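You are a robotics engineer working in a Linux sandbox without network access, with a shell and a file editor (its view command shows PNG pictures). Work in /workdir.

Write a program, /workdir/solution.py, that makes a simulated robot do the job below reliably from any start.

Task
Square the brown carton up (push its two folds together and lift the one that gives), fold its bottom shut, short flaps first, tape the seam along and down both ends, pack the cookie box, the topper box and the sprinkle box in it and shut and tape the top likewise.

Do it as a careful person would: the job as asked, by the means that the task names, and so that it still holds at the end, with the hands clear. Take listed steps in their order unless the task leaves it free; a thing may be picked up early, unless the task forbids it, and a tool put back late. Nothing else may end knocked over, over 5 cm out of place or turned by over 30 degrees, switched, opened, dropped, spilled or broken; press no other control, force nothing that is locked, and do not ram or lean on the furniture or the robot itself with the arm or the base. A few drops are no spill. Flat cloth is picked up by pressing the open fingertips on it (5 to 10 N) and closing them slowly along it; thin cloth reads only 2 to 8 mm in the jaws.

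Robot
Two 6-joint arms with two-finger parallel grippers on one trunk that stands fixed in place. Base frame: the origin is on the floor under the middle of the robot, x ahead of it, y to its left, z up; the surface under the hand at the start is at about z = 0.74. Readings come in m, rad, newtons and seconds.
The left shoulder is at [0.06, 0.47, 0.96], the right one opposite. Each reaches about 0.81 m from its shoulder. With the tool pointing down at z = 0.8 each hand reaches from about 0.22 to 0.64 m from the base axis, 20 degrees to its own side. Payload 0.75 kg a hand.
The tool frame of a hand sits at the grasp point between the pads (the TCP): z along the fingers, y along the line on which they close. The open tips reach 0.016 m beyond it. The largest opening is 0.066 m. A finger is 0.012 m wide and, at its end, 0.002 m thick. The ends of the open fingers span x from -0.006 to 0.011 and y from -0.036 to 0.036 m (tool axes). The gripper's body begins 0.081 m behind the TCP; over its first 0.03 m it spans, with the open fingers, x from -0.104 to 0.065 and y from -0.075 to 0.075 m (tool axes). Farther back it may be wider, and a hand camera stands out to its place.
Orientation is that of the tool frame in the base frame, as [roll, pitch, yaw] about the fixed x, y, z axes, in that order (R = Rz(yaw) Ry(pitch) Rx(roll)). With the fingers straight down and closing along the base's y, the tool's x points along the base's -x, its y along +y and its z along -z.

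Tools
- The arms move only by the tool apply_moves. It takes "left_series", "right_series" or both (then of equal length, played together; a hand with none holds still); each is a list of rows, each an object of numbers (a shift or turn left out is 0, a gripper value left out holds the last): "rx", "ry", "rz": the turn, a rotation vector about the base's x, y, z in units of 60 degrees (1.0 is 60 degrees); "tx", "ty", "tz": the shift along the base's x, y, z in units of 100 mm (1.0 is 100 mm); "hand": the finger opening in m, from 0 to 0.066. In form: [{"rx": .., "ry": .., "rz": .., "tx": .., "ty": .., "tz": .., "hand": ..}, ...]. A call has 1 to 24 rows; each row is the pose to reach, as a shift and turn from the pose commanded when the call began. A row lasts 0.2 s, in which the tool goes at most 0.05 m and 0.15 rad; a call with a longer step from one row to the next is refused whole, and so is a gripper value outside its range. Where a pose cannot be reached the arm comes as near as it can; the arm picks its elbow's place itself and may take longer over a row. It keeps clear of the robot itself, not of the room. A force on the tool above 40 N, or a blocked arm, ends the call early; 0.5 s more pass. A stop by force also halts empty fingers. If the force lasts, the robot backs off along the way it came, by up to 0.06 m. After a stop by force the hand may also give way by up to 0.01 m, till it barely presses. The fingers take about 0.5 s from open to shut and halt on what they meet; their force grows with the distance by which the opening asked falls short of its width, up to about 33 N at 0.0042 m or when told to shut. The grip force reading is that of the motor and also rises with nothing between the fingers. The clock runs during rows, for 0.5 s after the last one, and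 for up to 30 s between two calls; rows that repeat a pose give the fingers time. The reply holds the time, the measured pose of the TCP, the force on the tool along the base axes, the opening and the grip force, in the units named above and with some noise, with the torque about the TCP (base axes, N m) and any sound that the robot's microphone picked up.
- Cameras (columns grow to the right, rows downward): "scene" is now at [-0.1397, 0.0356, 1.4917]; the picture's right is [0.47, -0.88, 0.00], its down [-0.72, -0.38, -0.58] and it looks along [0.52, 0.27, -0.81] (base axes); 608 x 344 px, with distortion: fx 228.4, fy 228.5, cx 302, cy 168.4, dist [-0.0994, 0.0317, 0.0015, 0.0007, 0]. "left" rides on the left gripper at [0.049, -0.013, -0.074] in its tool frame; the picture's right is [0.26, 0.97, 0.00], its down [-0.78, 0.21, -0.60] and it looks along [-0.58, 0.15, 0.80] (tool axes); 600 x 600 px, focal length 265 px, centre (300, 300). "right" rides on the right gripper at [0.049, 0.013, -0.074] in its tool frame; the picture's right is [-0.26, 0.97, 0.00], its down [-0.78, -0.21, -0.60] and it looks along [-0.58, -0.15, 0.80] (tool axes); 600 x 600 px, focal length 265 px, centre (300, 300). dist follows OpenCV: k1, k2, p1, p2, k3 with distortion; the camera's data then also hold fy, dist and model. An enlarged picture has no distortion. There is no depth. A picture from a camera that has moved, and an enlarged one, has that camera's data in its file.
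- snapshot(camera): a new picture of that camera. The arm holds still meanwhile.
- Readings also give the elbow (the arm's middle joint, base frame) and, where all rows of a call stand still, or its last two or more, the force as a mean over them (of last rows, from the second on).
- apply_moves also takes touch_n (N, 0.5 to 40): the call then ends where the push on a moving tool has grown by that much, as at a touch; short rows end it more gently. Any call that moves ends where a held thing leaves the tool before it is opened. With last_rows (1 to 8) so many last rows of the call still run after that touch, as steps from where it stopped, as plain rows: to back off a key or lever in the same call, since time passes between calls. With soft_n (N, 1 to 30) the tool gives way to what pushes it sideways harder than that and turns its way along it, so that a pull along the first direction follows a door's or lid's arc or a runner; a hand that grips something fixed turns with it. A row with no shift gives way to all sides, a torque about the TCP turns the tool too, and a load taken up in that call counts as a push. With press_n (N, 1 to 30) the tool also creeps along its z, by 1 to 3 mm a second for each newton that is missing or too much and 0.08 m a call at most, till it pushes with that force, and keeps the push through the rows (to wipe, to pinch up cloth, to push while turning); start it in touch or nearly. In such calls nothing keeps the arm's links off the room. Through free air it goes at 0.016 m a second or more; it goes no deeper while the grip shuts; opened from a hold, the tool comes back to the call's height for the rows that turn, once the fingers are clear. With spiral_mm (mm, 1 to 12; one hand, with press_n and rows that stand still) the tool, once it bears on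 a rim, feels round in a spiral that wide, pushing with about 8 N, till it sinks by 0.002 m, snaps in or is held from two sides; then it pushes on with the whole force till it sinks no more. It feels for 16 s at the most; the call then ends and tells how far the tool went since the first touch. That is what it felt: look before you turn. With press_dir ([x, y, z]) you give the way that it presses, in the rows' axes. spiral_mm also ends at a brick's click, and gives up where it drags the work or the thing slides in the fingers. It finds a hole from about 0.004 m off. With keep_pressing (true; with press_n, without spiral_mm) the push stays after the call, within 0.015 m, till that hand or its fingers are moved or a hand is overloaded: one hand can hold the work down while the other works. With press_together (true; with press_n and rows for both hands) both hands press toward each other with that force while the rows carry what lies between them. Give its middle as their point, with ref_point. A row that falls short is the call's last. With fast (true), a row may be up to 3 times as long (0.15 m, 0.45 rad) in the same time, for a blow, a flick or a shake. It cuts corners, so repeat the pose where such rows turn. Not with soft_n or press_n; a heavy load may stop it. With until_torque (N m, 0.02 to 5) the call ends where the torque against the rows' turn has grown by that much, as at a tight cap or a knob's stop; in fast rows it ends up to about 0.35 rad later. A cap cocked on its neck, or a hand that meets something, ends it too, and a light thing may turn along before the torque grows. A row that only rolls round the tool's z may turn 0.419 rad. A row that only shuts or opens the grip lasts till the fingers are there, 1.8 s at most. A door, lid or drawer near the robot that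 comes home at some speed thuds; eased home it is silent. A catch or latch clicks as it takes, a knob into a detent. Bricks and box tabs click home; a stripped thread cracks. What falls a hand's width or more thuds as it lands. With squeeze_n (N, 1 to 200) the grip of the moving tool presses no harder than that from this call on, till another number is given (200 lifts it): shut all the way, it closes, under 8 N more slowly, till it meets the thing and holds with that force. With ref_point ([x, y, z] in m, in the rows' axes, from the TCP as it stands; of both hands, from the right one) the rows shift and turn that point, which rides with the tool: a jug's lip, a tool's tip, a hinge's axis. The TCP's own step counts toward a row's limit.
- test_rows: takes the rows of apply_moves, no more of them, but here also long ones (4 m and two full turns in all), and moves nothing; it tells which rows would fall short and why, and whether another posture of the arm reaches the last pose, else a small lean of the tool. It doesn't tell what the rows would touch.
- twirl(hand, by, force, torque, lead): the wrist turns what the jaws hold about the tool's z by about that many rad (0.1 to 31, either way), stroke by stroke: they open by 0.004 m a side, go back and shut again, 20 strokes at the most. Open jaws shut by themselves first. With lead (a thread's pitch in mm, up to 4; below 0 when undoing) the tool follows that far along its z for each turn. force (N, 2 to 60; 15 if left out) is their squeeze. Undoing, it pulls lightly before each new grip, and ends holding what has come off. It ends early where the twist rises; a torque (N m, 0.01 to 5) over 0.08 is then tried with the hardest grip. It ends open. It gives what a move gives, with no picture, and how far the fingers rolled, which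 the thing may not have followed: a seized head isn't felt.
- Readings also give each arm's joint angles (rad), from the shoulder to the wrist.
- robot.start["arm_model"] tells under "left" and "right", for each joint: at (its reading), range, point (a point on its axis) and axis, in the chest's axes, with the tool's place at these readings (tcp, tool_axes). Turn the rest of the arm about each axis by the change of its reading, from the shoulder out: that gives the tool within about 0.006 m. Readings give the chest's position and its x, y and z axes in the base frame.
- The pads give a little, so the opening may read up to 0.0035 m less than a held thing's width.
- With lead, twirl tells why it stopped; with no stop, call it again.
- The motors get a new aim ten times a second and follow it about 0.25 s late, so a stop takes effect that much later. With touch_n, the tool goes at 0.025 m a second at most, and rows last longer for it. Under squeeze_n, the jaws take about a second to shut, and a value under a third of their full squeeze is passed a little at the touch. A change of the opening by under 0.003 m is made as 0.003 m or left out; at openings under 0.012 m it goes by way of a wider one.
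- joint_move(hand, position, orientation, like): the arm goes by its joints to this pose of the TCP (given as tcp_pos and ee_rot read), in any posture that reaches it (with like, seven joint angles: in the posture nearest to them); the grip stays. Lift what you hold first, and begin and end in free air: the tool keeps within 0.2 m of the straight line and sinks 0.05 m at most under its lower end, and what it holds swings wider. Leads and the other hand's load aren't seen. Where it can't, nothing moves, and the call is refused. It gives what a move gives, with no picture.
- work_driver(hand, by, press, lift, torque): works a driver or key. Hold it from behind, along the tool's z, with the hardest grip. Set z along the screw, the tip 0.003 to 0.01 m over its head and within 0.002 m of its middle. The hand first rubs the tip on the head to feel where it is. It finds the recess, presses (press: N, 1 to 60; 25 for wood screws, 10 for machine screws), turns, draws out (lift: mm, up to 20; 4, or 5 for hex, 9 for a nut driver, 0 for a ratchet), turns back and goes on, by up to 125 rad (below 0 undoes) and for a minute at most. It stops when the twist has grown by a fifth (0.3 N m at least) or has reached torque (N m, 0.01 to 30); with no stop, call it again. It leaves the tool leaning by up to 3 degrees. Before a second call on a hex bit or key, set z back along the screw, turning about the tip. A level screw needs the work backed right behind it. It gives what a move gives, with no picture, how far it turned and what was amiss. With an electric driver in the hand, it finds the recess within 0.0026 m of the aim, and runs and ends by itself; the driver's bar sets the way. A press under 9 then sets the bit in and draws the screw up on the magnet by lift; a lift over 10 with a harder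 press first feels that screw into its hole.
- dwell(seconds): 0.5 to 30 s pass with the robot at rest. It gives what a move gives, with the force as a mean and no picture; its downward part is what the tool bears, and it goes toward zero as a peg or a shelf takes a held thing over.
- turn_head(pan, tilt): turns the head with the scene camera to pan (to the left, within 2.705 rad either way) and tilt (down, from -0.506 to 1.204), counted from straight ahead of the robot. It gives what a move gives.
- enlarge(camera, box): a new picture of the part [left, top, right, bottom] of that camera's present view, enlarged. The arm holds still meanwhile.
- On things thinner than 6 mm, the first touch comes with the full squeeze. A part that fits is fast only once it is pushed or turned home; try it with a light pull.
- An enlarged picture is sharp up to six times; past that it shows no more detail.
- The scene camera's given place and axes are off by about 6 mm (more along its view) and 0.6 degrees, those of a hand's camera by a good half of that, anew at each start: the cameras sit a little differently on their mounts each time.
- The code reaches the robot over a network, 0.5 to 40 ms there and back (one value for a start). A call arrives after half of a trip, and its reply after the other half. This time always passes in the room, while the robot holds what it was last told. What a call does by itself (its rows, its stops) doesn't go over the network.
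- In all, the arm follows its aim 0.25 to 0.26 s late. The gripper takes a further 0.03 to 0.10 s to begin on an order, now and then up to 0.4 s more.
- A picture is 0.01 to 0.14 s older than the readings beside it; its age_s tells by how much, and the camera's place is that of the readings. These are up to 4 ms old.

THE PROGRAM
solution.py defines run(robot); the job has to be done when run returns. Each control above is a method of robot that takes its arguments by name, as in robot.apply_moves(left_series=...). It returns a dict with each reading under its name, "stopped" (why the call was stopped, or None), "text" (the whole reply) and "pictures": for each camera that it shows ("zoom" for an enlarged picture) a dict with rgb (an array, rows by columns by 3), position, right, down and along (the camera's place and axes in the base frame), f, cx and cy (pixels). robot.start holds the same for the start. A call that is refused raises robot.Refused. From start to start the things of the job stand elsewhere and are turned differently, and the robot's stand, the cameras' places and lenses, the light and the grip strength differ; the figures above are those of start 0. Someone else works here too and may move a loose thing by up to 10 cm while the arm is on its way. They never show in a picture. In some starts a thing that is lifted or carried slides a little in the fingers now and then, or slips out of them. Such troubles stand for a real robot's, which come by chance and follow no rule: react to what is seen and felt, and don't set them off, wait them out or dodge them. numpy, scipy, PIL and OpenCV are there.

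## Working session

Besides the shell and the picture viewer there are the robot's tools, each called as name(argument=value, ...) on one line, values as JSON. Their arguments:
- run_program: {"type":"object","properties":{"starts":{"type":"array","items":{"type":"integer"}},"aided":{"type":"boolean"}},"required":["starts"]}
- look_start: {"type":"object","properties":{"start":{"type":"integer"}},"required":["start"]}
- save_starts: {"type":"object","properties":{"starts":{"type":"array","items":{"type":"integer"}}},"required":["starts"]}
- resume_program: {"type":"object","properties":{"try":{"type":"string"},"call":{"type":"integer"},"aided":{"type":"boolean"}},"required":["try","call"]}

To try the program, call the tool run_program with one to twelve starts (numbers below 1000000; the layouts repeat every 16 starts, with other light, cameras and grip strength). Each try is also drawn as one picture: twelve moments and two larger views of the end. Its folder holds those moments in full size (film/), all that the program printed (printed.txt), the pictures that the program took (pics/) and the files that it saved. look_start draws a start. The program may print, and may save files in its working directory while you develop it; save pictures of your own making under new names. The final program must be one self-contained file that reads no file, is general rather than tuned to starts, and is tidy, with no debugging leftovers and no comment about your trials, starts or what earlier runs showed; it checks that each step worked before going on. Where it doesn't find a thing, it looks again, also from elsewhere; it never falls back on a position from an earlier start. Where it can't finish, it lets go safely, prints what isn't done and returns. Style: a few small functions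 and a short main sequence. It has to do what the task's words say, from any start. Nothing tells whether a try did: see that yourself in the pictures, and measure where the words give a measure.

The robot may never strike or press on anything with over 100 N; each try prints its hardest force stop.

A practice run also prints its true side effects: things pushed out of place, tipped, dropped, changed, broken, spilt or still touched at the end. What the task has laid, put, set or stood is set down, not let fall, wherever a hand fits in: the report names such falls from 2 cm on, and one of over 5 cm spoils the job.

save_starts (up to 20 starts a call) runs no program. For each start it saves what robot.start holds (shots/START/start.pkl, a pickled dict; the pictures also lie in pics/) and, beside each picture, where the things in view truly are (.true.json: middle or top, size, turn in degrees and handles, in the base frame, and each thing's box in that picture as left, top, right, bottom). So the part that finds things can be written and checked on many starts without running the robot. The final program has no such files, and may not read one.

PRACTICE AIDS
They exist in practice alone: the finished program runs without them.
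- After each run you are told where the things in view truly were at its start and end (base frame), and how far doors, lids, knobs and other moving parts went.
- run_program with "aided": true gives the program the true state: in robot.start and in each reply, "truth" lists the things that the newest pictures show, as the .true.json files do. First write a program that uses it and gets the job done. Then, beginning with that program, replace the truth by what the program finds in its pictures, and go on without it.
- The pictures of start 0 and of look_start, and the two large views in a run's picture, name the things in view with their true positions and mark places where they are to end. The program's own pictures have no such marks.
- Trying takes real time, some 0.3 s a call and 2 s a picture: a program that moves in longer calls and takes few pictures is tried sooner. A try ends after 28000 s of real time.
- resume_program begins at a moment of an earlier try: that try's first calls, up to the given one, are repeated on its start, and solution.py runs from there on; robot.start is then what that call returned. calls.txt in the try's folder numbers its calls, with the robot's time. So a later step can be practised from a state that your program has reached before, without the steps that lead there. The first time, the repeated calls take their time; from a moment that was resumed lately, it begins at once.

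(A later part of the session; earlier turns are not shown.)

```bash
cd /workdir; cat src/d_steps.py
```

```text
# ---------------------------------------------------------------- making room

PACKING_ROOM, PICKING_REACH = vec(0.175, 0.19), 0.57      # kept free round the carton; from a shoulder to a box


def clearance(points, zones):
    """Least distance of table points from the rectangles (spot, half sizes); below 0 inside one."""
    return np.min([(np.abs((points - spot.c[:2]) @ spot.R[:2, :2]) - half).max(-1) for spot, half in zones], 0)


def obstacles(b, but):
    """Rectangles for what stands on the table and for what lies beyond its free part."""
    halves = {'flat': FLAT_HALF, 'carton': vec(END, HALF_WIDTH), **{name: size[:2] / 2 + 0.008 for name, size in BOXES.items()}}
    zones = [(b.at[name], half) for name, half in halves.items() if name in b.at and name != but]
    zones += [(Spot(b.at['gun'].at(*middle), b.at['gun'].yaw), vec(*half)) for middle, half in GUN_OUTLINE if but != 'gun']
    return zones + [(Spot(vec(b.edge - 0.99, 0, 0), 0), 1), (Spot(vec(0, 1.58, 0), 0), 1),
                    (Spot(vec(1.64, 0.115, 0), 0), vec(1, 0.23))]


def nearer_hand(point):
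    return min(SIDE, key=lambda hand: radius(hand, point))


def free_place(b, name, keep_out, reach):
    """The nearest place for a box that is out of the zones and within reach, by a clear straight way."""
    box, solid = b.at[name], obstacles(b, name)
    outline = np.array([box.at(x, y)[:2] - box.c[:2] for x in np.linspace(-0.5, 0.5, 5) * BOXES[name][0]
                        for y in vec(-0.5, 0.5) * BOXES[name][1]])
    if clearance(box.c[:2] + outline, keep_out).min() > 0 and radius(nearer_hand(box.c), box.c) < reach + 0.01:
        return box
    shifts = np.mgrid[-24:25, -24:25].reshape(2, -1).T * 0.01
    goals, ways = box.c[:2] + shifts, box.c[:2] + shifts * np.linspace(0.1, 1, 8)[:, None, None]
    squeeze = np.maximum(0, 0.012 - clearance(goals[:, None] + outline, keep_out + solid).min(-1))
    bump = np.maximum(0, -clearance(ways[:, :, None] + outline, solid).min((0, 2)))
    stretch = np.maximum(0, np.linalg.norm(goals - SHOULDER[nearer_hand(box.c)][:2], axis=1) - reach)
    cost = np.linalg.norm(shifts, axis=1) + 12 * (squeeze + bump + stretch)
    return Spot(vec(*goals[np.argmin(cost)], box.c[2]), box.yaw)


def reaching(hand, point, least=0):
    """Tool axes that lean towards the shoulder as far as it takes to reach the point."""
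    lean = np.degrees(np.arcsin(np.clip((radius(hand, point) - 0.545) / 0.216, sin(least), sin(48 if point[2] < TABLE + 0.045 else 65))))
    return outward(hand, point) @ rot(Y, -lean)


def drag(b, tracks, press):
    """Press a fingertip of each hand named on the first point of its track and draw it through the others."""
    def finger(hand, point, up, push):
        R = reaching(hand, point, 20 * (len(tracks) - 1))
        return tip(point + (up + 0.009 * np.hypot(*R[:2, 2])) * Z, R, 0, push)

    def ways(part, up=0.0, force=0.0):
        return {hand: [finger(hand, point, up, force * (0.4 * unit(track[-1] - track[0]) * (len(track[part]) > 1) - Z))
                       for point in track[part]] for hand, track in tracks.items()}

    first, last = slice(0, 1), slice(-1, None)
    b.move({hand: ways(first, 0.1)[hand] + ways(first, 0.02)[hand] for hand in tracks})
    b.move(ways(first, 0, press), speed=0.06, touching=True)
    note(b, 'pressed')
    b.move(ways(slice(None), 0, press), speed=0.08, touching=True)
    note(b, 'drawn')
    b.move({hand: ways(last)[hand] + ways(last, 0.1)[hand] for hand in tracks})
    b.park(*tracks)


def make_room(b, names, keep_out, reach):
    """Slide boxes out of the zones, and to within reach. The finger goes deeper on one that did not follow it."""
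    depth = dict.fromkeys(names, 0.001)
    for _ in range(8):
        goals = {name: free_place(b, name, keep_out, reach) for name in names}
        names_left = [name for name in names if not goals[name].near(b.at[name], 0.015, 360)]
        if not names_left:
            return
        name = names_left[0]
        start, way = b.at[name], goals[name].c - b.at[name].c
        top = start.c + Z * (BOXES[name][2] / 2 - depth[name]) - 0.003 * unit(way)
        drag(b, {nearer_hand(top): np.linspace(top, top + way, 4)}, 5)
        b.at[name] = goals[name]
        look_at_table(b, *names)
        if b.at[name].near(start, np.linalg.norm(way) / 2, 360):
            depth[name] = min(0.009, depth[name] + 0.004)


def work_place(b):
    """Where the bottom is taped: both hands reach it there, and it is clear of the gun."""
    return Spot(vec(max(0.37, b.edge + 0.095), max(0.01, b.gun_home.c[1] + 0.235), ON_FLAPS), -27)


def packing_place(b):
    return Spot(vec(max(0.355, b.edge + 0.085), max(0.02, b.gun_home.c[1] + 0.235), ON_BOTTOM), -18)


def squaring_place(b):
    """Where the flat carton is opened: its folds face the hands, with room for the right one beside the gun."""
    return Spot(vec(0.41, max(-0.125, b.gun_home.c[1] + 0.125) + FLAT_HALF[1], TABLE), 0)


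def flat_contacts(start, goal):
    """A point on the flat carton for each hand: well apart, and as near to the shoulders as can be."""
    points = [(x, y, FLAT_TOP) for x in (-0.085, -0.025, 0.025, 0.085) for y in np.linspace(-0.14, 0.14, 7)]

    def cost(pair):
        ends = [[spot.at(*point) for point in pair] for spot in (start, goal)]
        crowding = sum(max(0, 0.17 - left[1] + right[1]) for left, right in ends)
        return 5 * crowding + sum(max(0.45, *[radius(hand, end[k]) for end in ends]) ** 4
                                  for k, hand in enumerate(SIDE)) - 0.1 * np.hypot(*np.subtract(*pair)[:2])

    return dict(zip(SIDE, min(((left, right) for left in points for right in points), key=cost)))


def lay_out(b):
    """Slide the flat carton to where it is opened, and the boxes out of its way."""
    goal = squaring_place(b)
    keep_out = [(b.at['flat'].toward(goal, share), FLAT_HALF - 0.01) for share in (0.25, 0.5, 0.75)]
    keep_out += [(goal, FLAT_HALF), (Spot(goal.at(-0.02, 0.04), 0), vec(0.055, 0.31)), (work_place(b), PACKING_ROOM),
                 (packing_place(b), PACKING_ROOM)]
    make_room(b, BOXES, keep_out, PICKING_REACH)
    for _ in range(9):
        flat = b.at['flat']
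        if flat.near(goal, 0.014, 3.5):
            return
        stage = flat.toward(goal, min(1, 35 / (abs(wrap(goal.yaw - flat.yaw)) + 1e-6)))
        drag(b, {hand: [flat.toward(stage, share).at(*point) for share in np.linspace(0, 1, 4)]
                 for hand, point in flat_contacts(flat, stage).items()}, 8)
        b.at['flat'] = stage
        look_at_table(b, 'flat', *BOXES)
    raise Trouble('the flat carton does not come to lie before the hands')


# ---------------------------------------------------------------- squaring the carton up

# The left and the right fingertip above the table as they push the folds; a carton that stays flat is met otherwise next time.
TIP_HEIGHTS = np.array([(2.1, 7.4), (1.3, 8.2), (2.9, 7.4), (1.0, 6.6), (2.1, 8.8)]) / 1000


def square_up(b):
    """Push the two folds together, lift the right one, and bend it on beyond square so that it stays."""
    flat, out, up = b.at['flat'], {hand: 0.02 for hand in SIDE}, {hand: 0.0 for hand in SIDE}

    def fold(hand, angle=0, inward=0.0, down=0.0, above=0.0):
        """The hand's way with the carton opened by an angle. From 65 degrees on the right one cups its corner."""
        if hand == 'left':
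            lean, gap, shift = np.interp(angle, (35, 65), (45, 52)), 0, vec(0, 0, np.interp(angle, (35, 65), (0, 0.012)))
        else:
            lean, gap = np.interp(angle, (30, 65, 115, 135), (10, 45, 45, 52)), np.interp(angle, (65, 85), (0, 0.036))
            shift = vec(0, 0.15 * (1 - cos(angle)), max(0, 0.15 * sin(angle) - 0.004))
            shift += gap * vec(0, sin(lean) * np.tan(np.radians(90.1 - angle)) + cos(lean) / 2, -sin(lean) / 2)
        point = vec(-0.02, SIDE[hand] * (FLAT_HALF[1] + out[hand]), up[hand] + above) + shift
        return tip(flat.at(*point), leaning(flat, SIDE[hand] * Y, lean), gap, flat.R @ vec(0, -SIDE[hand] * inward, -down))

    def settle(values, axis, share=1.0):
        for hand in SIDE:
            values[hand] -= share * b.arm[hand].lag() @ (flat.R @ axis(hand))

    def play(steps, speed):
        b.both(lambda hand: [fold(hand, *step) for step in steps], speed=speed, touching=True)

    b.both(lambda hand: [fold(hand, above=0.1), fold(hand, above=0.02)])
    play([(0, 0, 0, -0.007)], 0.06)
    b.both(lambda hand: [moved(b.arm[hand].want, -(b.arm[hand].lag()[2] + 0.001) * Z)], touching=True)
    for hand, height in zip(SIDE, TIP_HEIGHTS[b.tries % len(TIP_HEIGHTS)]):
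        up[hand], out[hand] = b.arm[hand].fingertip()[2] - TABLE + height, 0.012
    play([(0, 0, 0, 0.003), (0,)], 0.06)
    settle(up, lambda hand: Z, -0.7)
    out.update(left=0.0, right=0.0)
    play([(0,), (0, 8), (0, 18)], 0.06)
    settle(out, lambda hand: SIDE[hand] * Y)
    note(b, 'edge', 'up %.1f %.1f out %.1f %.1f' % (up['left'] * 1000, up['right'] * 1000, out['left'] * 1000, out['right'] * 1000))
    play([(0, 18), (7, 18), (14, 12), (25, 8), (35, 8)], 0.045)
    spread = (b.arm['right'].lag() - b.arm['left'].lag()) @ flat.R[:, 1]
    note(b, 'opened 35', 'spread %.1f' % (spread * 1000))
    if not -0.014 < spread < 0.013:
        play([(20, 10), (7, 10), (0, 6)] if spread > 0 else [], 0.06)
        b.both(lambda hand: [moved(b.arm[hand].want, vec(0, 0.02 * SIDE[hand], up)) for up in (0.005, 0.16)])
        raise Trouble('the carton did not open')
    play([(45, 5), (55, 4), (65, 4)], 0.07)
    note(b, 'opened 65')
    play([(72, 3), (79, 3), (86, 3, 2), (95, 3, 3)], 0.06)
    b.go('right', fold('right', 95, 2, 9), touching=True)
    note(b, 'opened 95')
    up['right'] -= b.arm['right'].lag()[2]
    b.go('left', moved(b.arm['left'].want, vec(0, 0.05, 0.02)), moved(b.arm['left'].want, vec(0, 0.11, 0.17)))
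    note(b, 'alone')
    b.go('right', *[fold('right', angle, 1.5, down) for angle, down in ((95, 9), (105, 7), (115, 5), (125, 4), (135, 4))],
         speed=0.08, hold=20, touching=True)
    note(b, 'overbent')
    b.go('right', *[fold('right', angle) for angle in range(125, 74, -10)], speed=0.1, touching=True)
    b.go('right', moved(b.arm['right'].want, vec(0, -0.06, 0.05)))
    b.park()


def open_carton(b):
    if 'flat' in b.at:
        look_at_table(b, 'flat', *BOXES)
        lay_out(b)
        square_up(b)
        flat = b.at.pop('flat')
        b.at['carton'] = Spot(flat.at(0, FLAT_HALF[1] - HALF_LENGTH, HALF_WIDTH), flat.yaw - 90)
    if abs(find_carton(b, 'tube').skew) > 15:
        raise Trouble('the carton does not stay square')


def tip_up(b, lying, pinches, swing, goal):
    """Pinch upright flaps of the carton, which lies with them towards the robot, and turn it till they point up.

    The swing's stops are (share of the way to the goal, height of the carton's middle, angle).
    """
    def holding(spot, pitch=0, gap=None):
        R = spot.R @ rot(Y, pitch)
        return {hand: Way(spot.c + R @ point, R @ rot(Y, -57) @ DOWN, gap) for hand, point in pinches.items()}

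    def play(*stops, **how):
        b.move({hand: [stop[hand] for stop in stops] for hand in pinches}, **how)

    def swing_on():
        stops = [holding(Spot(vec(*lying.toward(goal, share).c[:2], up), lying.toward(goal, share).yaw), pitch)
                 for share, up, pitch in swing]
        nearest = np.argmax([np.trace(stop['right'].R.T @ b.arm['right'].want.R) for stop in stops])
        play(*stops[nearest:], speed=0.15, touching=True)
        note(b, 'swung')
        b.put_down = None
        play(holding(goal, 90), speed=0.05, touching=True)
        play(holding(goal, 90, 0.04), hold=1, touching=True)
        b.move({hand: [within_reach(hand, Way(way.p + vec(-0.01, 0, 0.06), rot(Y, -20) @ way.R))]
                for hand, way in holding(goal, 90).items()})

    b.move({hand: [Way(way.p + vec(-0.03, 0, 0.15), rot(Y, 20) @ way.R, OPEN), moved(way, lying.R @ vec(-0.06, 0, 0.05)),
                   moved(way, lying.R @ vec(-0.045, 0, 0.02))] for hand, way in holding(lying, gap=OPEN).items()})
    play(holding(lying), speed=0.08)
    play(holding(lying, gap=0), hold=2, touching=True)
    note(b, 'pinched')
    if not all(0.001 < b.arm[hand].gap() < 0.008 for hand in pinches):
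        raise Trouble('the flaps are not between the fingers')
    b.put_down = swing_on, *pinches
    swing_on()
    b.park(*pinches)


def tucking_place(b):
    return Spot(vec(max(0.34, b.edge + 0.07), 0, ON_FLAPS), -90)


def stand_on_flaps(b, carton):
    """Take the lying carton by its short bottom flaps and stand it on its top flaps."""
    swing = ((0.15, ON_SIDE + 0.06, 8), (0.7, ON_FLAPS + 0.05, 45), (1, ON_FLAPS + 0.03, 80), (1, ON_FLAPS + 0.012, 90))
    tip_up(b, Spot(carton.c, carton.yaw + 90), {hand: vec(-0.105, side * HALF_LENGTH, 0.022) for hand, side in SIDE.items()},
           swing, Spot(tucking_place(b).c, 0))
    b.at['carton'] = tucking_place(b)


def turn_carton(b, step, before, after):
    """Bring the carton from one way of standing to another, unless it is seen to be there already."""
    sight = find_carton(b, before, after)
    if sight.state == before:
        step(b, sight.spot)
        if find_carton(b, before, after).state != after:
            raise Trouble('the carton did not turn over')


# ---------------------------------------------------------------- flaps

def on_flap(carton, out, angle, rho, off=0.004, along=0.0):
    """A point rho from the hinge of the upper flap on the wall that faces `out`, and `off` from its outer face.

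    The flap's angle is 0 when it stands up and 90 when it is shut; `along` runs beside the hinge, as y for a
    short flap and as x for a long one.
    """
    short = abs(out[0]) > 0.5
    hinge = out * HALF_LENGTH + SHORT_HINGE * Z + along * Y if short else out * HALF_WIDTH + LONG_HINGE * Z + along * X
    return carton.at(*hinge + rho * (cos(angle) * Z - sin(angle) * out) + off * (cos(angle) * out + sin(angle) * Z))


def leaning(carton, out, degrees):
    """Tool axes that close along the carton's y, with the wrist leaning towards `out`."""
    return carton.R @ rot(np.cross(Z, out), degrees) @ DOWN


def crease_push(carton, out, angle, rho, splayed=False):
    """The force that it takes to fold a flap on, in or out, at this angle; a fresh crease resists most at 25 degrees."""
    moment = np.sign(angle) * np.interp(abs(angle), (0, 10, 20, 35, 75), (0, 0.27, 0.43, 0.43, 0.28))
    if splayed:
        moment = np.interp(angle, (-40, 10), (0, 0.28))
    return carton.R @ (-cos(angle) * out - sin(angle) * Z) * moment / rho * (0.68 if abs(out[0]) > 0.5 else 1)


def tuck_bottom_flaps(b):
    """Bend both short flaps far into the carton, which stands crosswise, so that they spring back to level."""
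    carton = bring(b, 'open', tucking_place(b), 0.03, 12).spot

    def finger(hand, angle, rho, lean, off=0.004, effort=0.0):
        out = -SIDE[hand] * X
        return tip(on_flap(carton, out, angle, rho, off), leaning(carton, out, lean) @ rot(Z, -90), 0,
                   effort * crease_push(carton, out, angle, rho))

    b.both(lambda hand: [finger(hand, 0, 0.11, 22, 0.04), finger(hand, 0, 0.055, 22, 0.025)])
    bend = [(angle, 0.055, 22) for angle in (0, 10, 20, 35, 50, 70)] + [(90, 0.048, 15), (110, 0.042, 10), (135, 0.037, 5)]
    b.both(lambda hand: [finger(hand, *step, effort=1) for step in bend] + [finger(hand, 160, 0.034, 2, effort=1.6)],
           speed=0.07, touching=True)
    b.call('dwell', seconds=8)
    note(b, 'tucked')
    b.expect_near(0.02, 'a short flap does not go down')
    b.both(lambda hand: [finger(hand, 130, 0.035, 5), finger(hand, 90, 0.045, 10, 0.02), finger(hand, 90, 0.03, 15, 0.11)],
           touching=True)
    b.park()


def pinching(carton, hand, angle=0, along=0.0, push=0 * Z):
    """The way of a hand whose fingers lie on both faces of its long flap."""
    out = SIDE[hand] * Y
    return Way(on_flap(carton, out, angle, 0.058, 0, along), leaning(carton, out, -angle), None, wrench(push, 0 * Z))


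def pinch(b, hand, way):
    b.go(hand, within_reach(hand, moved(way, 0.02 * Z - 0.05 * way.R[:, 2], 0.045)), moved(way, -0.035 * way.R[:, 2]), way)
    b.grip(hand, 0)
    if not 0.001 < b.arm[hand].gap() < 0.008:
        raise Trouble('the long flap is not between the fingers')


def unpinch(b, hand):
    b.grip(hand, 0.04)
    b.go(hand, moved(b.arm[hand].want, -0.055 * b.arm[hand].want.R[:, 2]))


def bring(b, state, goal, distance, degrees):
    """Draw the standing carton by its right long flap till it is near the goal, and tell how it stands."""
    for _ in range(4):
        sight = find_carton(b, state)
        if sight.spot.near(goal, distance, degrees):
            return sight
        angle = sight.flaps[1] if sight.flaps[1] < -12 and state == 'upright' else 0
        ways = [pinching(sight.spot.toward(goal, share), 'right', angle) for share in np.linspace(0, 1, 5)]
        pinch(b, 'right', ways[0])
        b.go('right', *[moved(way, 0.001 * Z) for way in ways[1:]], speed=0.12, touching=True)
        b.at['carton'] = goal
        unpinch(b, 'right')
        b.park('right')
    raise Trouble('the carton does not follow the hand')


HOLD_AT, LONG_RHO, HOLD_PUSH = -0.072, 0.048, 13      # the left hand on the long flaps: x, from the hinge, force


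def on_long_flap(carton, hand, along, angle=90, rho=LONG_RHO, off=0.004, push=0 * Z):
    out = SIDE[hand] * Y
    return tip(on_flap(carton, out, angle, rho, off, along), leaning(carton, out, max(35, 35 - angle / 3)), 0, push)


def fold_long_flap(b, carton, hand, along, start=0):
    """Fold the hand's long flap shut from the angle at which it stands; the other hand braces the carton."""
    def folding(angle):
        rho = np.interp(angle, (35, 80), (LONG_RHO if start else 0.061, LONG_RHO))
        effort = np.interp(angle, (35, 65), (1.2 + 0.25 * b.tries, 1))
        return on_long_flap(carton, hand, along, angle, rho, push=effort * crease_push(carton, SIDE[hand] * Y, angle, rho, start < 0))

    b.go(hand, *[on_long_flap(carton, hand, along, angle, 0.125, 0.03) for angle in (start / 2, start)],
         on_long_flap(carton, hand, along, start, LONG_RHO if start else 0.061, 0.025))
    b.braced(hand, *map(folding, (*range(start, 0, 15), 0, 10, 20, 35, 50, 65, 80)),
             on_long_flap(carton, hand, along, push=-11 * Z), speed=0.07)
    note(b, hand + ' shut')
    b.expect_near(0.018, 'a long flap does not go down', hand)


def hold_shut(b, carton):
    """The left hand presses both long flaps down, its fingers astride the seam."""
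    pressing = tip(carton.at(HOLD_AT, 0, LID + 0.0015), carton.R @ rot(Y, -20) @ DOWN, 0.06, -HOLD_PUSH * Z)
    if not b.holding:
        b.go('left', *[within_reach('left', moved(pressing, carton.R @ vec(0, y, z), OPEN)) for y, z in ((0.15, 0.1), (0, 0.065))])
    b.go('left', pressing, speed=0.06, touching=True)
    b.holding = True


def release(b, carton):
    if b.holding:
        b.holding = False
        b.go('left', moved(b.arm['left'].want, 0.02 * Z), moved(b.arm['left'].want, carton.R @ vec(-0.05, 0.17, 0.07), 0.04))


def take_over(b, carton):
    """The left hand spreads its fingers from its flap over both, which frees the right hand."""
    along = (b.arm['right'].want.p - carton.c) @ carton.R[:, 0]
    b.go('right', *[on_long_flap(carton, 'right', x, 84, push=-3 * Z) for x in (along, 0.03)],
         on_long_flap(carton, 'right', 0.03, push=-8 * Z), speed=0.08, touching=True)
    note(b, 'slid')
    point = on_flap(carton, Y, 90, LONG_RHO, 0.003, HOLD_AT)
    ways = []
    for share in (0.25, 0.5, 0.75, 1):
        R, gap = carton.R @ rot(Y, -20 * share) @ rot(X, -35 * (1 - share)) @ DOWN, 0.06 * share
        ways.append(tip(point - R[:, 1] * gap / 2, R, gap, -5 * Z))
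    b.go('left', *ways, speed=0.05, touching=True)
    b.holding, b.rips, b.bare = True, 0, list(TAPING)
    hold_shut(b, carton)
    b.go('right', moved(b.arm['right'].want, carton.R @ vec(0, -0.04, 0.08)))
    b.park('right')
    note(b, 'held')


def shut_bottom(b):
    """Fold both long flaps over the short ones and hold them down."""
    carton = bring(b, 'tucked', work_place(b), 0.018 + 0.015 * b.tries, 5 + 4 * b.tries).spot
    pinch(b, 'right', pinching(carton, 'right', 0, -0.04))
    fold_long_flap(b, carton, 'left', HOLD_AT)
    unpinch(b, 'right')
    fold_long_flap(b, carton, 'right', HOLD_AT + 0.02)
    take_over(b, carton)
```

```bash
cd /workdir; cat src/e_tape.py
```

```text
# ---------------------------------------------------------------- taping

def holding_gun(point, yaw, pitch, roll=90, push=0 * Z, weight=GUN_WEIGHT):
    """The way of the right hand that puts the gun's roller on a point."""
    G = rot(Z, yaw) @ rot(Y, pitch) @ rot(X, roll)
    reach = G @ (ROLLER - GUN_GRIP.p)
    load = wrench(push, reach) + wrench(weight * Z, G @ (GUN_MIDDLE - GUN_GRIP.p))
    return Way(point - reach, G @ GUN_GRIP.R, None, load)


def roller_at(way):
    return way.p + way.R @ GUN_GRIP.R.T @ (ROLLER - GUN_GRIP.p)


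def rearing(gun):
    """Ways that stand the lying gun up on its nose, so that its weight does not twist it in the fingers."""
    ways = []
    for pitch, roll, share in ((0, 7, 0), (12, 15, 0.15), (24, 35, 0.5), (32, 65, 1)):
        yaw = gun.yaw + share * wrap(-15 - gun.yaw)
        axle = rot(Z, yaw) @ rot(Y, pitch) @ rot(X, roll) @ Z
        rise = ROLLER_RADIUS * np.hypot(*axle[:2]) - 0.002 - GUN_HEIGHT
        ways.append(holding_gun(gun.at(*ROLLER + rise * Z) + GUN_HEIGHT * axle, yaw, pitch, roll, weight=1.5 * (pitch > 0)))
    return ways


def hanging(carton, lean):
    """The gun in the air beside the carton, on its way there and back."""
    return holding_gun(vec(*carton.at(0.13, -0.17)[:2], carton.c[2] + 0.11), carton.yaw, 90 - lean)


def push_gun_over(b, gun):
    """Tip the gun from its edge to the left, where it lands on its proper side, or to the right if there is no room."""
    side = 1 if clearance(gun.at(ROLL[0], 0.11)[:2], obstacles(b, 'gun')) > 0.01 else -1
    points = [gun.at(ROLL[0], side * y, z) for y, z in ((-0.05, 0.16), (-0.05, 0.06), (0.04, 0.06), (0.03, 0.18))]
    b.go('right', *[tip(point, reaching('right', point), 0) for point in points], speed=0.1)


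def lay_gun_home(b, gun):
    """Lift the gun by the end of its handle, held so loosely that it hangs; turn it, and lay it down in its place."""
    def laying(ahead, height, lean):
        return Way(b.gun_home.at(*HANDLE_END + vec(ahead, 0, height)), b.gun_home.R @ rot(Y, -lean) @ DOWN)

    end = handle_end(gun)
    twist = np.clip(wrap(gun.yaw + 180 * gun.lie - heading(end - SHOULDER['right'])), -170, 170)
    grasp = Way(end, reaching('right', end) @ rot(Z, -twist))
    above = within_reach('right', Way(end + 0.3 * Z, outward('right', end)))
    b.go('right', above, moved(grasp, 0.1 * Z, 0.055))
    b.go('right', grasp, speed=0.08)
    b.grip('right', 0, 12)
    note(b, 'end gripped')
    if b.arm['right'].gap() > 0.015:
        b.go('right', above._replace(R=above.R @ rot(Z, -twist)), above, laying(0.2, 0.3, 30), speed=0.12)
        note(b, 'hung')
    if b.arm['right'].gap() > 0.015:
        b.go('right', *[laying(0.2 - 0.278 * sin(a), 0.278 * cos(a) + 0.025 * sin(a) - GUN_HEIGHT, 30 - a / 2) for a in (0, 15, 30, 46)],
             laying(0, 0, 0), speed=0.08, touching=True)
        note(b, 'laid')
        b.at['gun'] = b.gun_home
    b.grip('right', 0.05)
    b.lift(0.12, 'right')


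def handle_end(gun):
    return gun.at(*HANDLE_END * (1, 1 - 2 * gun.lie, 1))


def tidy_gun(b):
    """See that the gun lies on its side in its place; bring it there if it has fallen or was moved."""
    for _ in range(6):
        gun = find(b, 'gun')
        hub = gun.at(ROLL[0], 0, 0.025)
        if gun.lie == ON_ITS_SIDE and gun.near(b.gun_home, 0.045, 20):
            return gun
        if gun.lie == ON_ITS_EDGE:
            push_gun_over(b, gun)
        elif radius('right', handle_end(gun)) < np.clip(radius('right', hub), 0.58, 0.7):
            lay_gun_home(b, gun)
        else:
            drag(b, {'right': np.linspace(hub, hub + 0.14 * unit((b.gun_home.c - hub) * (1, 1, 0)), 4)}, 5)
        b.park('right')
    raise Trouble('the gun does not come to lie in its place')


def fetch_gun(b, carton):
    for _ in range(4):
        ways = rearing(tidy_gun(b))
        b.grip('right', 0.05)
        b.jump('right', moved(ways[0], 0.12 * Z), wrist_up=True)
        b.go('right', moved(ways[0], 0.06 * Z))
        if close_look(b, 'right', 'gun'):
            b.go('right', ways[0], speed=0.08)
            b.go('right', ways[0]._replace(gap=0), hold=3, touching=True)
            note(b, 'gun gripped')
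            if 0.017 < b.arm['right'].gap() < 0.031:
                b.put_down = lambda: (b.lift(0.1, 'right'), return_gun(b, carton)), 'right'
                b.go('right', *ways[1:], speed=0.12, touching=True)
                note(b, 'reared')
                b.go('right', ways[-1]._replace(p=ways[-1].p + 0.08 * Z), hanging(carton, 10))
                return
            b.grip('right', 0.05)
        b.lift(0.08, 'right')
        b.park('right')
    raise Trouble('the handle of the gun does not come between the fingers')


def return_gun(b, carton):
    ways = rearing(b.gun_home)[::-1]
    b.go('right', hanging(carton, 30), *[ways[0]._replace(p=ways[0].p + up * Z) for up in (0.1, 0.03)])
    b.put_down = None
    b.go('right', *ways, speed=0.08, touching=True)
    b.grip('right', 0.05)
    b.lift(0.12, 'right')
    b.park('right')


class Roller:
    """Steers the gun's roller in the plane of the seam, by stops (x, z, lean of the gun)."""

    def __init__(self, b):
        self.b, self.stop, self.askew = b, None, 0
        self.shift, self.aside = np.zeros(3), 0         # the aim less the true place; how far it leads sideways
        self.go((OUTSIDE - 0.02, ABOVE + 0.05, 0), speed=0.15)

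    def go(self, *stops, push=0 * Z, speed=0.1):
        ways, carton = [], self.b.at['carton']
        for stop in np.array(stops, float):
            last = stop if self.stop is None else self.stop
            for x, z, lean in np.linspace(last, stop, 2 + int(abs(stop[2] - last[2]) / 12))[1:]:
                ways.append(holding_gun(carton.at(*vec(x, self.aside, z) + self.shift), carton.yaw + self.askew, 90 - lean,
                                        push=carton.R @ push))
            self.stop = stop
        self.b.braced('right', *ways, share=0.55, speed=speed)

    def lag(self):
        arm = self.b.arm['right']
        return (roller_at(arm.want) - roller_at(arm.pose())) @ self.b.at['carton'].R

    def settle(self, push, least=-1.0):
        """Move the aim to where the roller is along the push, so that only the push bears on it. Tells how far."""
        ahead = max(least, -self.lag() @ unit(push))
        self.shift += ahead * unit(push)
        return ahead

    def feel(self, push, gap):
        """Creep along the push till the carton answers it, which should be after the gap. The arm is slow to start."""
        self.shift -= gap * unit(push)
        self.stop[:2] += gap * unit(push)[::2]
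        for step in range(16):
            self.shift += 0.003 * unit(push)
            self.go(self.stop, push=push, speed=0.05)
            if self.settle(push, -1 if step > 1 else 0) < -0.0005:
                return
        raise Trouble('the roller does not meet the carton')

    def touch_top(self, x, y, lean):
        """Learn where the roller truly is: its height by touching the flaps, the rest by sight. Tells its turn off the seam."""
        self.aside = y
        self.go((x, ABOVE + 0.02, lean))
        self.feel(-2.5 * Z, 0.02)
        now = self.b.arm['right'].pose()
        found, G = find_roller(self.b, self.b.at['carton'].at(x, y, ABOVE), now.R @ GUN_GRIP.R.T)
        note(self.b, 'felt top', self)
        self.shift[:2], self.aside = ((roller_at(now) - found) @ self.b.at['carton'].R)[:2], 0
        self.go((x, ABOVE + 0.015, lean))
        return np.degrees(G[:, 2] @ self.b.at['carton'].R[:, 0])

    def bear(self, stop, push):
        """Go to a stop under a push, and tell how far the roller sank along it. Count the tape that was heard coming off."""
        self.go(stop, push=push, speed=0.04)
        self.b.rips += 'rip' in self.b.heard
        note(self.b, 'bear', self)
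        self.aside = np.clip(self.lag()[1], -0.008, 0.008)
        return self.settle(push)

    def press(self, stop, push):
        """Bear on the carton with the push, till the roller sinks no farther."""
        if not any(self.bear(stop, push) < 0.005 for _ in range(4)):
            raise Trouble('the roller finds nothing to bear on')

    def roll(self, *stops, push):
        if any(abs(self.bear(stop, push)) > 0.02 or np.linalg.norm(self.lag()) > 0.025 for stop in stops):
            raise Trouble('the roller does not run along the carton')


OUTSIDE, ABOVE, LEG = END + ROLLER_RADIUS, LID + ROLLER_RADIUS, 0.002      # the roller's x at a wall, its z on top and lowest
FAR_LEAN, NEAR_LEAN, FAR_PUSH, TOP_PUSH, NEAR_PUSH = -52, 80, -7.5 * X, -8 * Z, 6.5 * X


def tape_far_end(roller):
    """Roll up the far wall and on over its edge."""
    rips = roller.b.rips
    roller.touch_top(0.085, -0.045, -35)
    roller.go((OUTSIDE + 0.02, ABOVE + 0.015, -40), (OUTSIDE + 0.02, LEG, FAR_LEAN))
    roller.feel(-3 * X, 0.02)
    roller.press((OUTSIDE, LEG, FAR_LEAN), FAR_PUSH)
    roller.roll((OUTSIDE, 0.03, FAR_LEAN), push=FAR_PUSH)
    roller.go((OUTSIDE - 0.006, ABOVE + 0.04, FAR_LEAN + 3), push=FAR_PUSH, speed=0.03)
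    note(roller.b, 'far top', roller)
    roller.go((END - 0.012, ABOVE + 0.045, FAR_LEAN + 10))
    roller.b.rips = rips        # only tape on the seam holds the flaps


def tape_along(roller):
    """Roll along the seam towards the robot; the left hand lets go once enough tape was heard coming off."""
    b = roller.b
    for _ in range(3):
        roller.touch_top(0.085, 0, 0)
        roller.press((0.085, ABOVE, 0), TOP_PUSH)
        roller.go((END + 0.006, ABOVE, 0), push=TOP_PUSH, speed=0.03)
        note(b, 'far edge', roller)
        roller.go((END + 0.006, ABOVE + 0.015, 0), (0.09, ABOVE + 0.015, 0), (0.09, ABOVE + 0.003, 0))
        roller.press((0.09, ABOVE, 0), TOP_PUSH)
        roller.roll(*[(x, ABOVE, 0) for x in (0.06, 0.03, -0.003)], push=TOP_PUSH)
        if b.rips >= 3:
            break
        roller.go((0, ABOVE + 0.02, 0))
    else:
        raise Trouble('the tape does not stick')
    release(b, b.at['carton'])
    roller.roll(*[(x, ABOVE, 8) for x in (-0.03, -0.06, -0.09)], push=TOP_PUSH)
    roller.go((-END - 0.014, ABOVE, 8), push=TOP_PUSH, speed=0.03)
    note(b, 'near top', roller)
    roller.go((-END - 0.012, ABOVE + 0.02, 8), (-END, ABOVE + 0.02, 40))


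def steady(carton, up=0.0, push=0 * Z):
    """The left fingertips on the far half of the taped flaps, clear of the gun at the near wall."""
    point = carton.at(0.03, 0.025, LID + up)
    return tip(point, rot(Z, heading(point - SHOULDER['left']) - 25) @ rot(Y, -55) @ DOWN, 0, push)


def tape_near_end(roller):
    """Press the tape on just below the near edge, and roll it down the wall."""
    b, carton, middle = roller.b, roller.b.at['carton'], (-OUTSIDE, 0.028, NEAR_LEAN)
    low_lean = np.interp(carton.c[2], (ON_BOTTOM, ON_FLAPS), (74, NEAR_LEAN))     # keeps the wrist off the robot's base
    release(b, carton)
    roller.askew = 4        # the push twists the gun to the right in the fingers
    roller.askew += np.clip(4 - roller.touch_top(-0.09, 0, NEAR_LEAN), -5, 5)
    roller.shift[1] += 0.006
    roller.go((-OUTSIDE - 0.02, ABOVE + 0.015, NEAR_LEAN), middle - 0.02 * X)
    b.go('left', steady(carton, 0.06), steady(carton, 0.015))
    b.go('left', steady(carton, 0, -13 * Z), speed=0.06, touching=True)
    roller.feel(3 * X, 0.02)
    roller.press(middle, NEAR_PUSH)
    roller.go((-OUTSIDE, 0.056, NEAR_LEAN), push=NEAR_PUSH, speed=0.03)
    note(b, 'near edge', roller)
    roller.go((-OUTSIDE - 0.016, 0.056, NEAR_LEAN), (-OUTSIDE - 0.016, 0.026, NEAR_LEAN), middle - 0.004 * X)
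    roller.press(middle, NEAR_PUSH)
    roller.roll((-OUTSIDE, LEG + 0.002, low_lean), push=NEAR_PUSH)
    cut_tape(roller, low_lean)


def cut_tape(roller, lean):
    """Tip the blade towards the near wall, and push it on till the tape is heard to part."""
    roller.go((-OUTSIDE - 0.012, LEG + 0.003, lean - 5), (-OUTSIDE - 0.025, LEG + 0.008, 32))
    for x in np.arange(-OUTSIDE - 0.012, -OUTSIDE + 0.025, 0.006):
        roller.go((x, LEG + 0.008, 32), push=3 * X, speed=0.05)
        note(roller.b, 'cut', roller)
        if 'snap' in roller.b.heard or roller.lag()[0] > 0.012:
            break
    roller.go((-OUTSIDE - 0.035, LEG + 0.008, 32), (-OUTSIDE - 0.035, ABOVE + 0.05, 32))


TAPING = {'far end': tape_far_end, 'seam': tape_along, 'near end': tape_near_end}


def bare_parts(b, state):
    """Look at the seam and at both ends, and name the parts that lack tape."""
    carton = find_carton(b, state).spot
    above = scene_view(b, carton.c + 0.03 * Z, 0.13)
    b.go('right', within_reach('right', Way(carton.at(0.19, -0.105, LID + 0.04), rot(Z, carton.yaw + 125) @ DOWN, OPEN)))
    behind = hand_view(b, 'right')
    b.park('right')
    legs, seam = np.linspace(0.016, 0.037, 4)[:, None] * Z, np.linspace(-0.103, 0.103, 24)[:, None] * X
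    lanes = ((behind, legs + END * X), (above, seam + LID * Z), (above, legs - END * X))
    return [part for part, (view, lane) in zip(TAPING, lanes) if not shows_tape(view, carton, lane)]


def tape_parts(b, carton):
    if b.bare != ['near end']:
        hold_shut(b, carton)
    fetch_gun(b, carton)
    roller = Roller(b)
    while b.bare:
        TAPING[b.bare[0]](roller)
        del b.bare[0]
    return_gun(b, carton)


def seal(b, state):
    """Tape the seam and both ends, look whether the tape is on, and go over what is still bare."""
    for _ in range(4):
        if b.bare:
            tape_parts(b, find_carton(b, state).spot)
        release(b, b.at['carton'])
        b.lift(0.08, 'left')
        b.park('left')
        b.bare = bare_parts(b, state)
        if not b.bare:
            return
    print('Not done: the tape does not look whole on the', ' and the '.join(b.bare))
```

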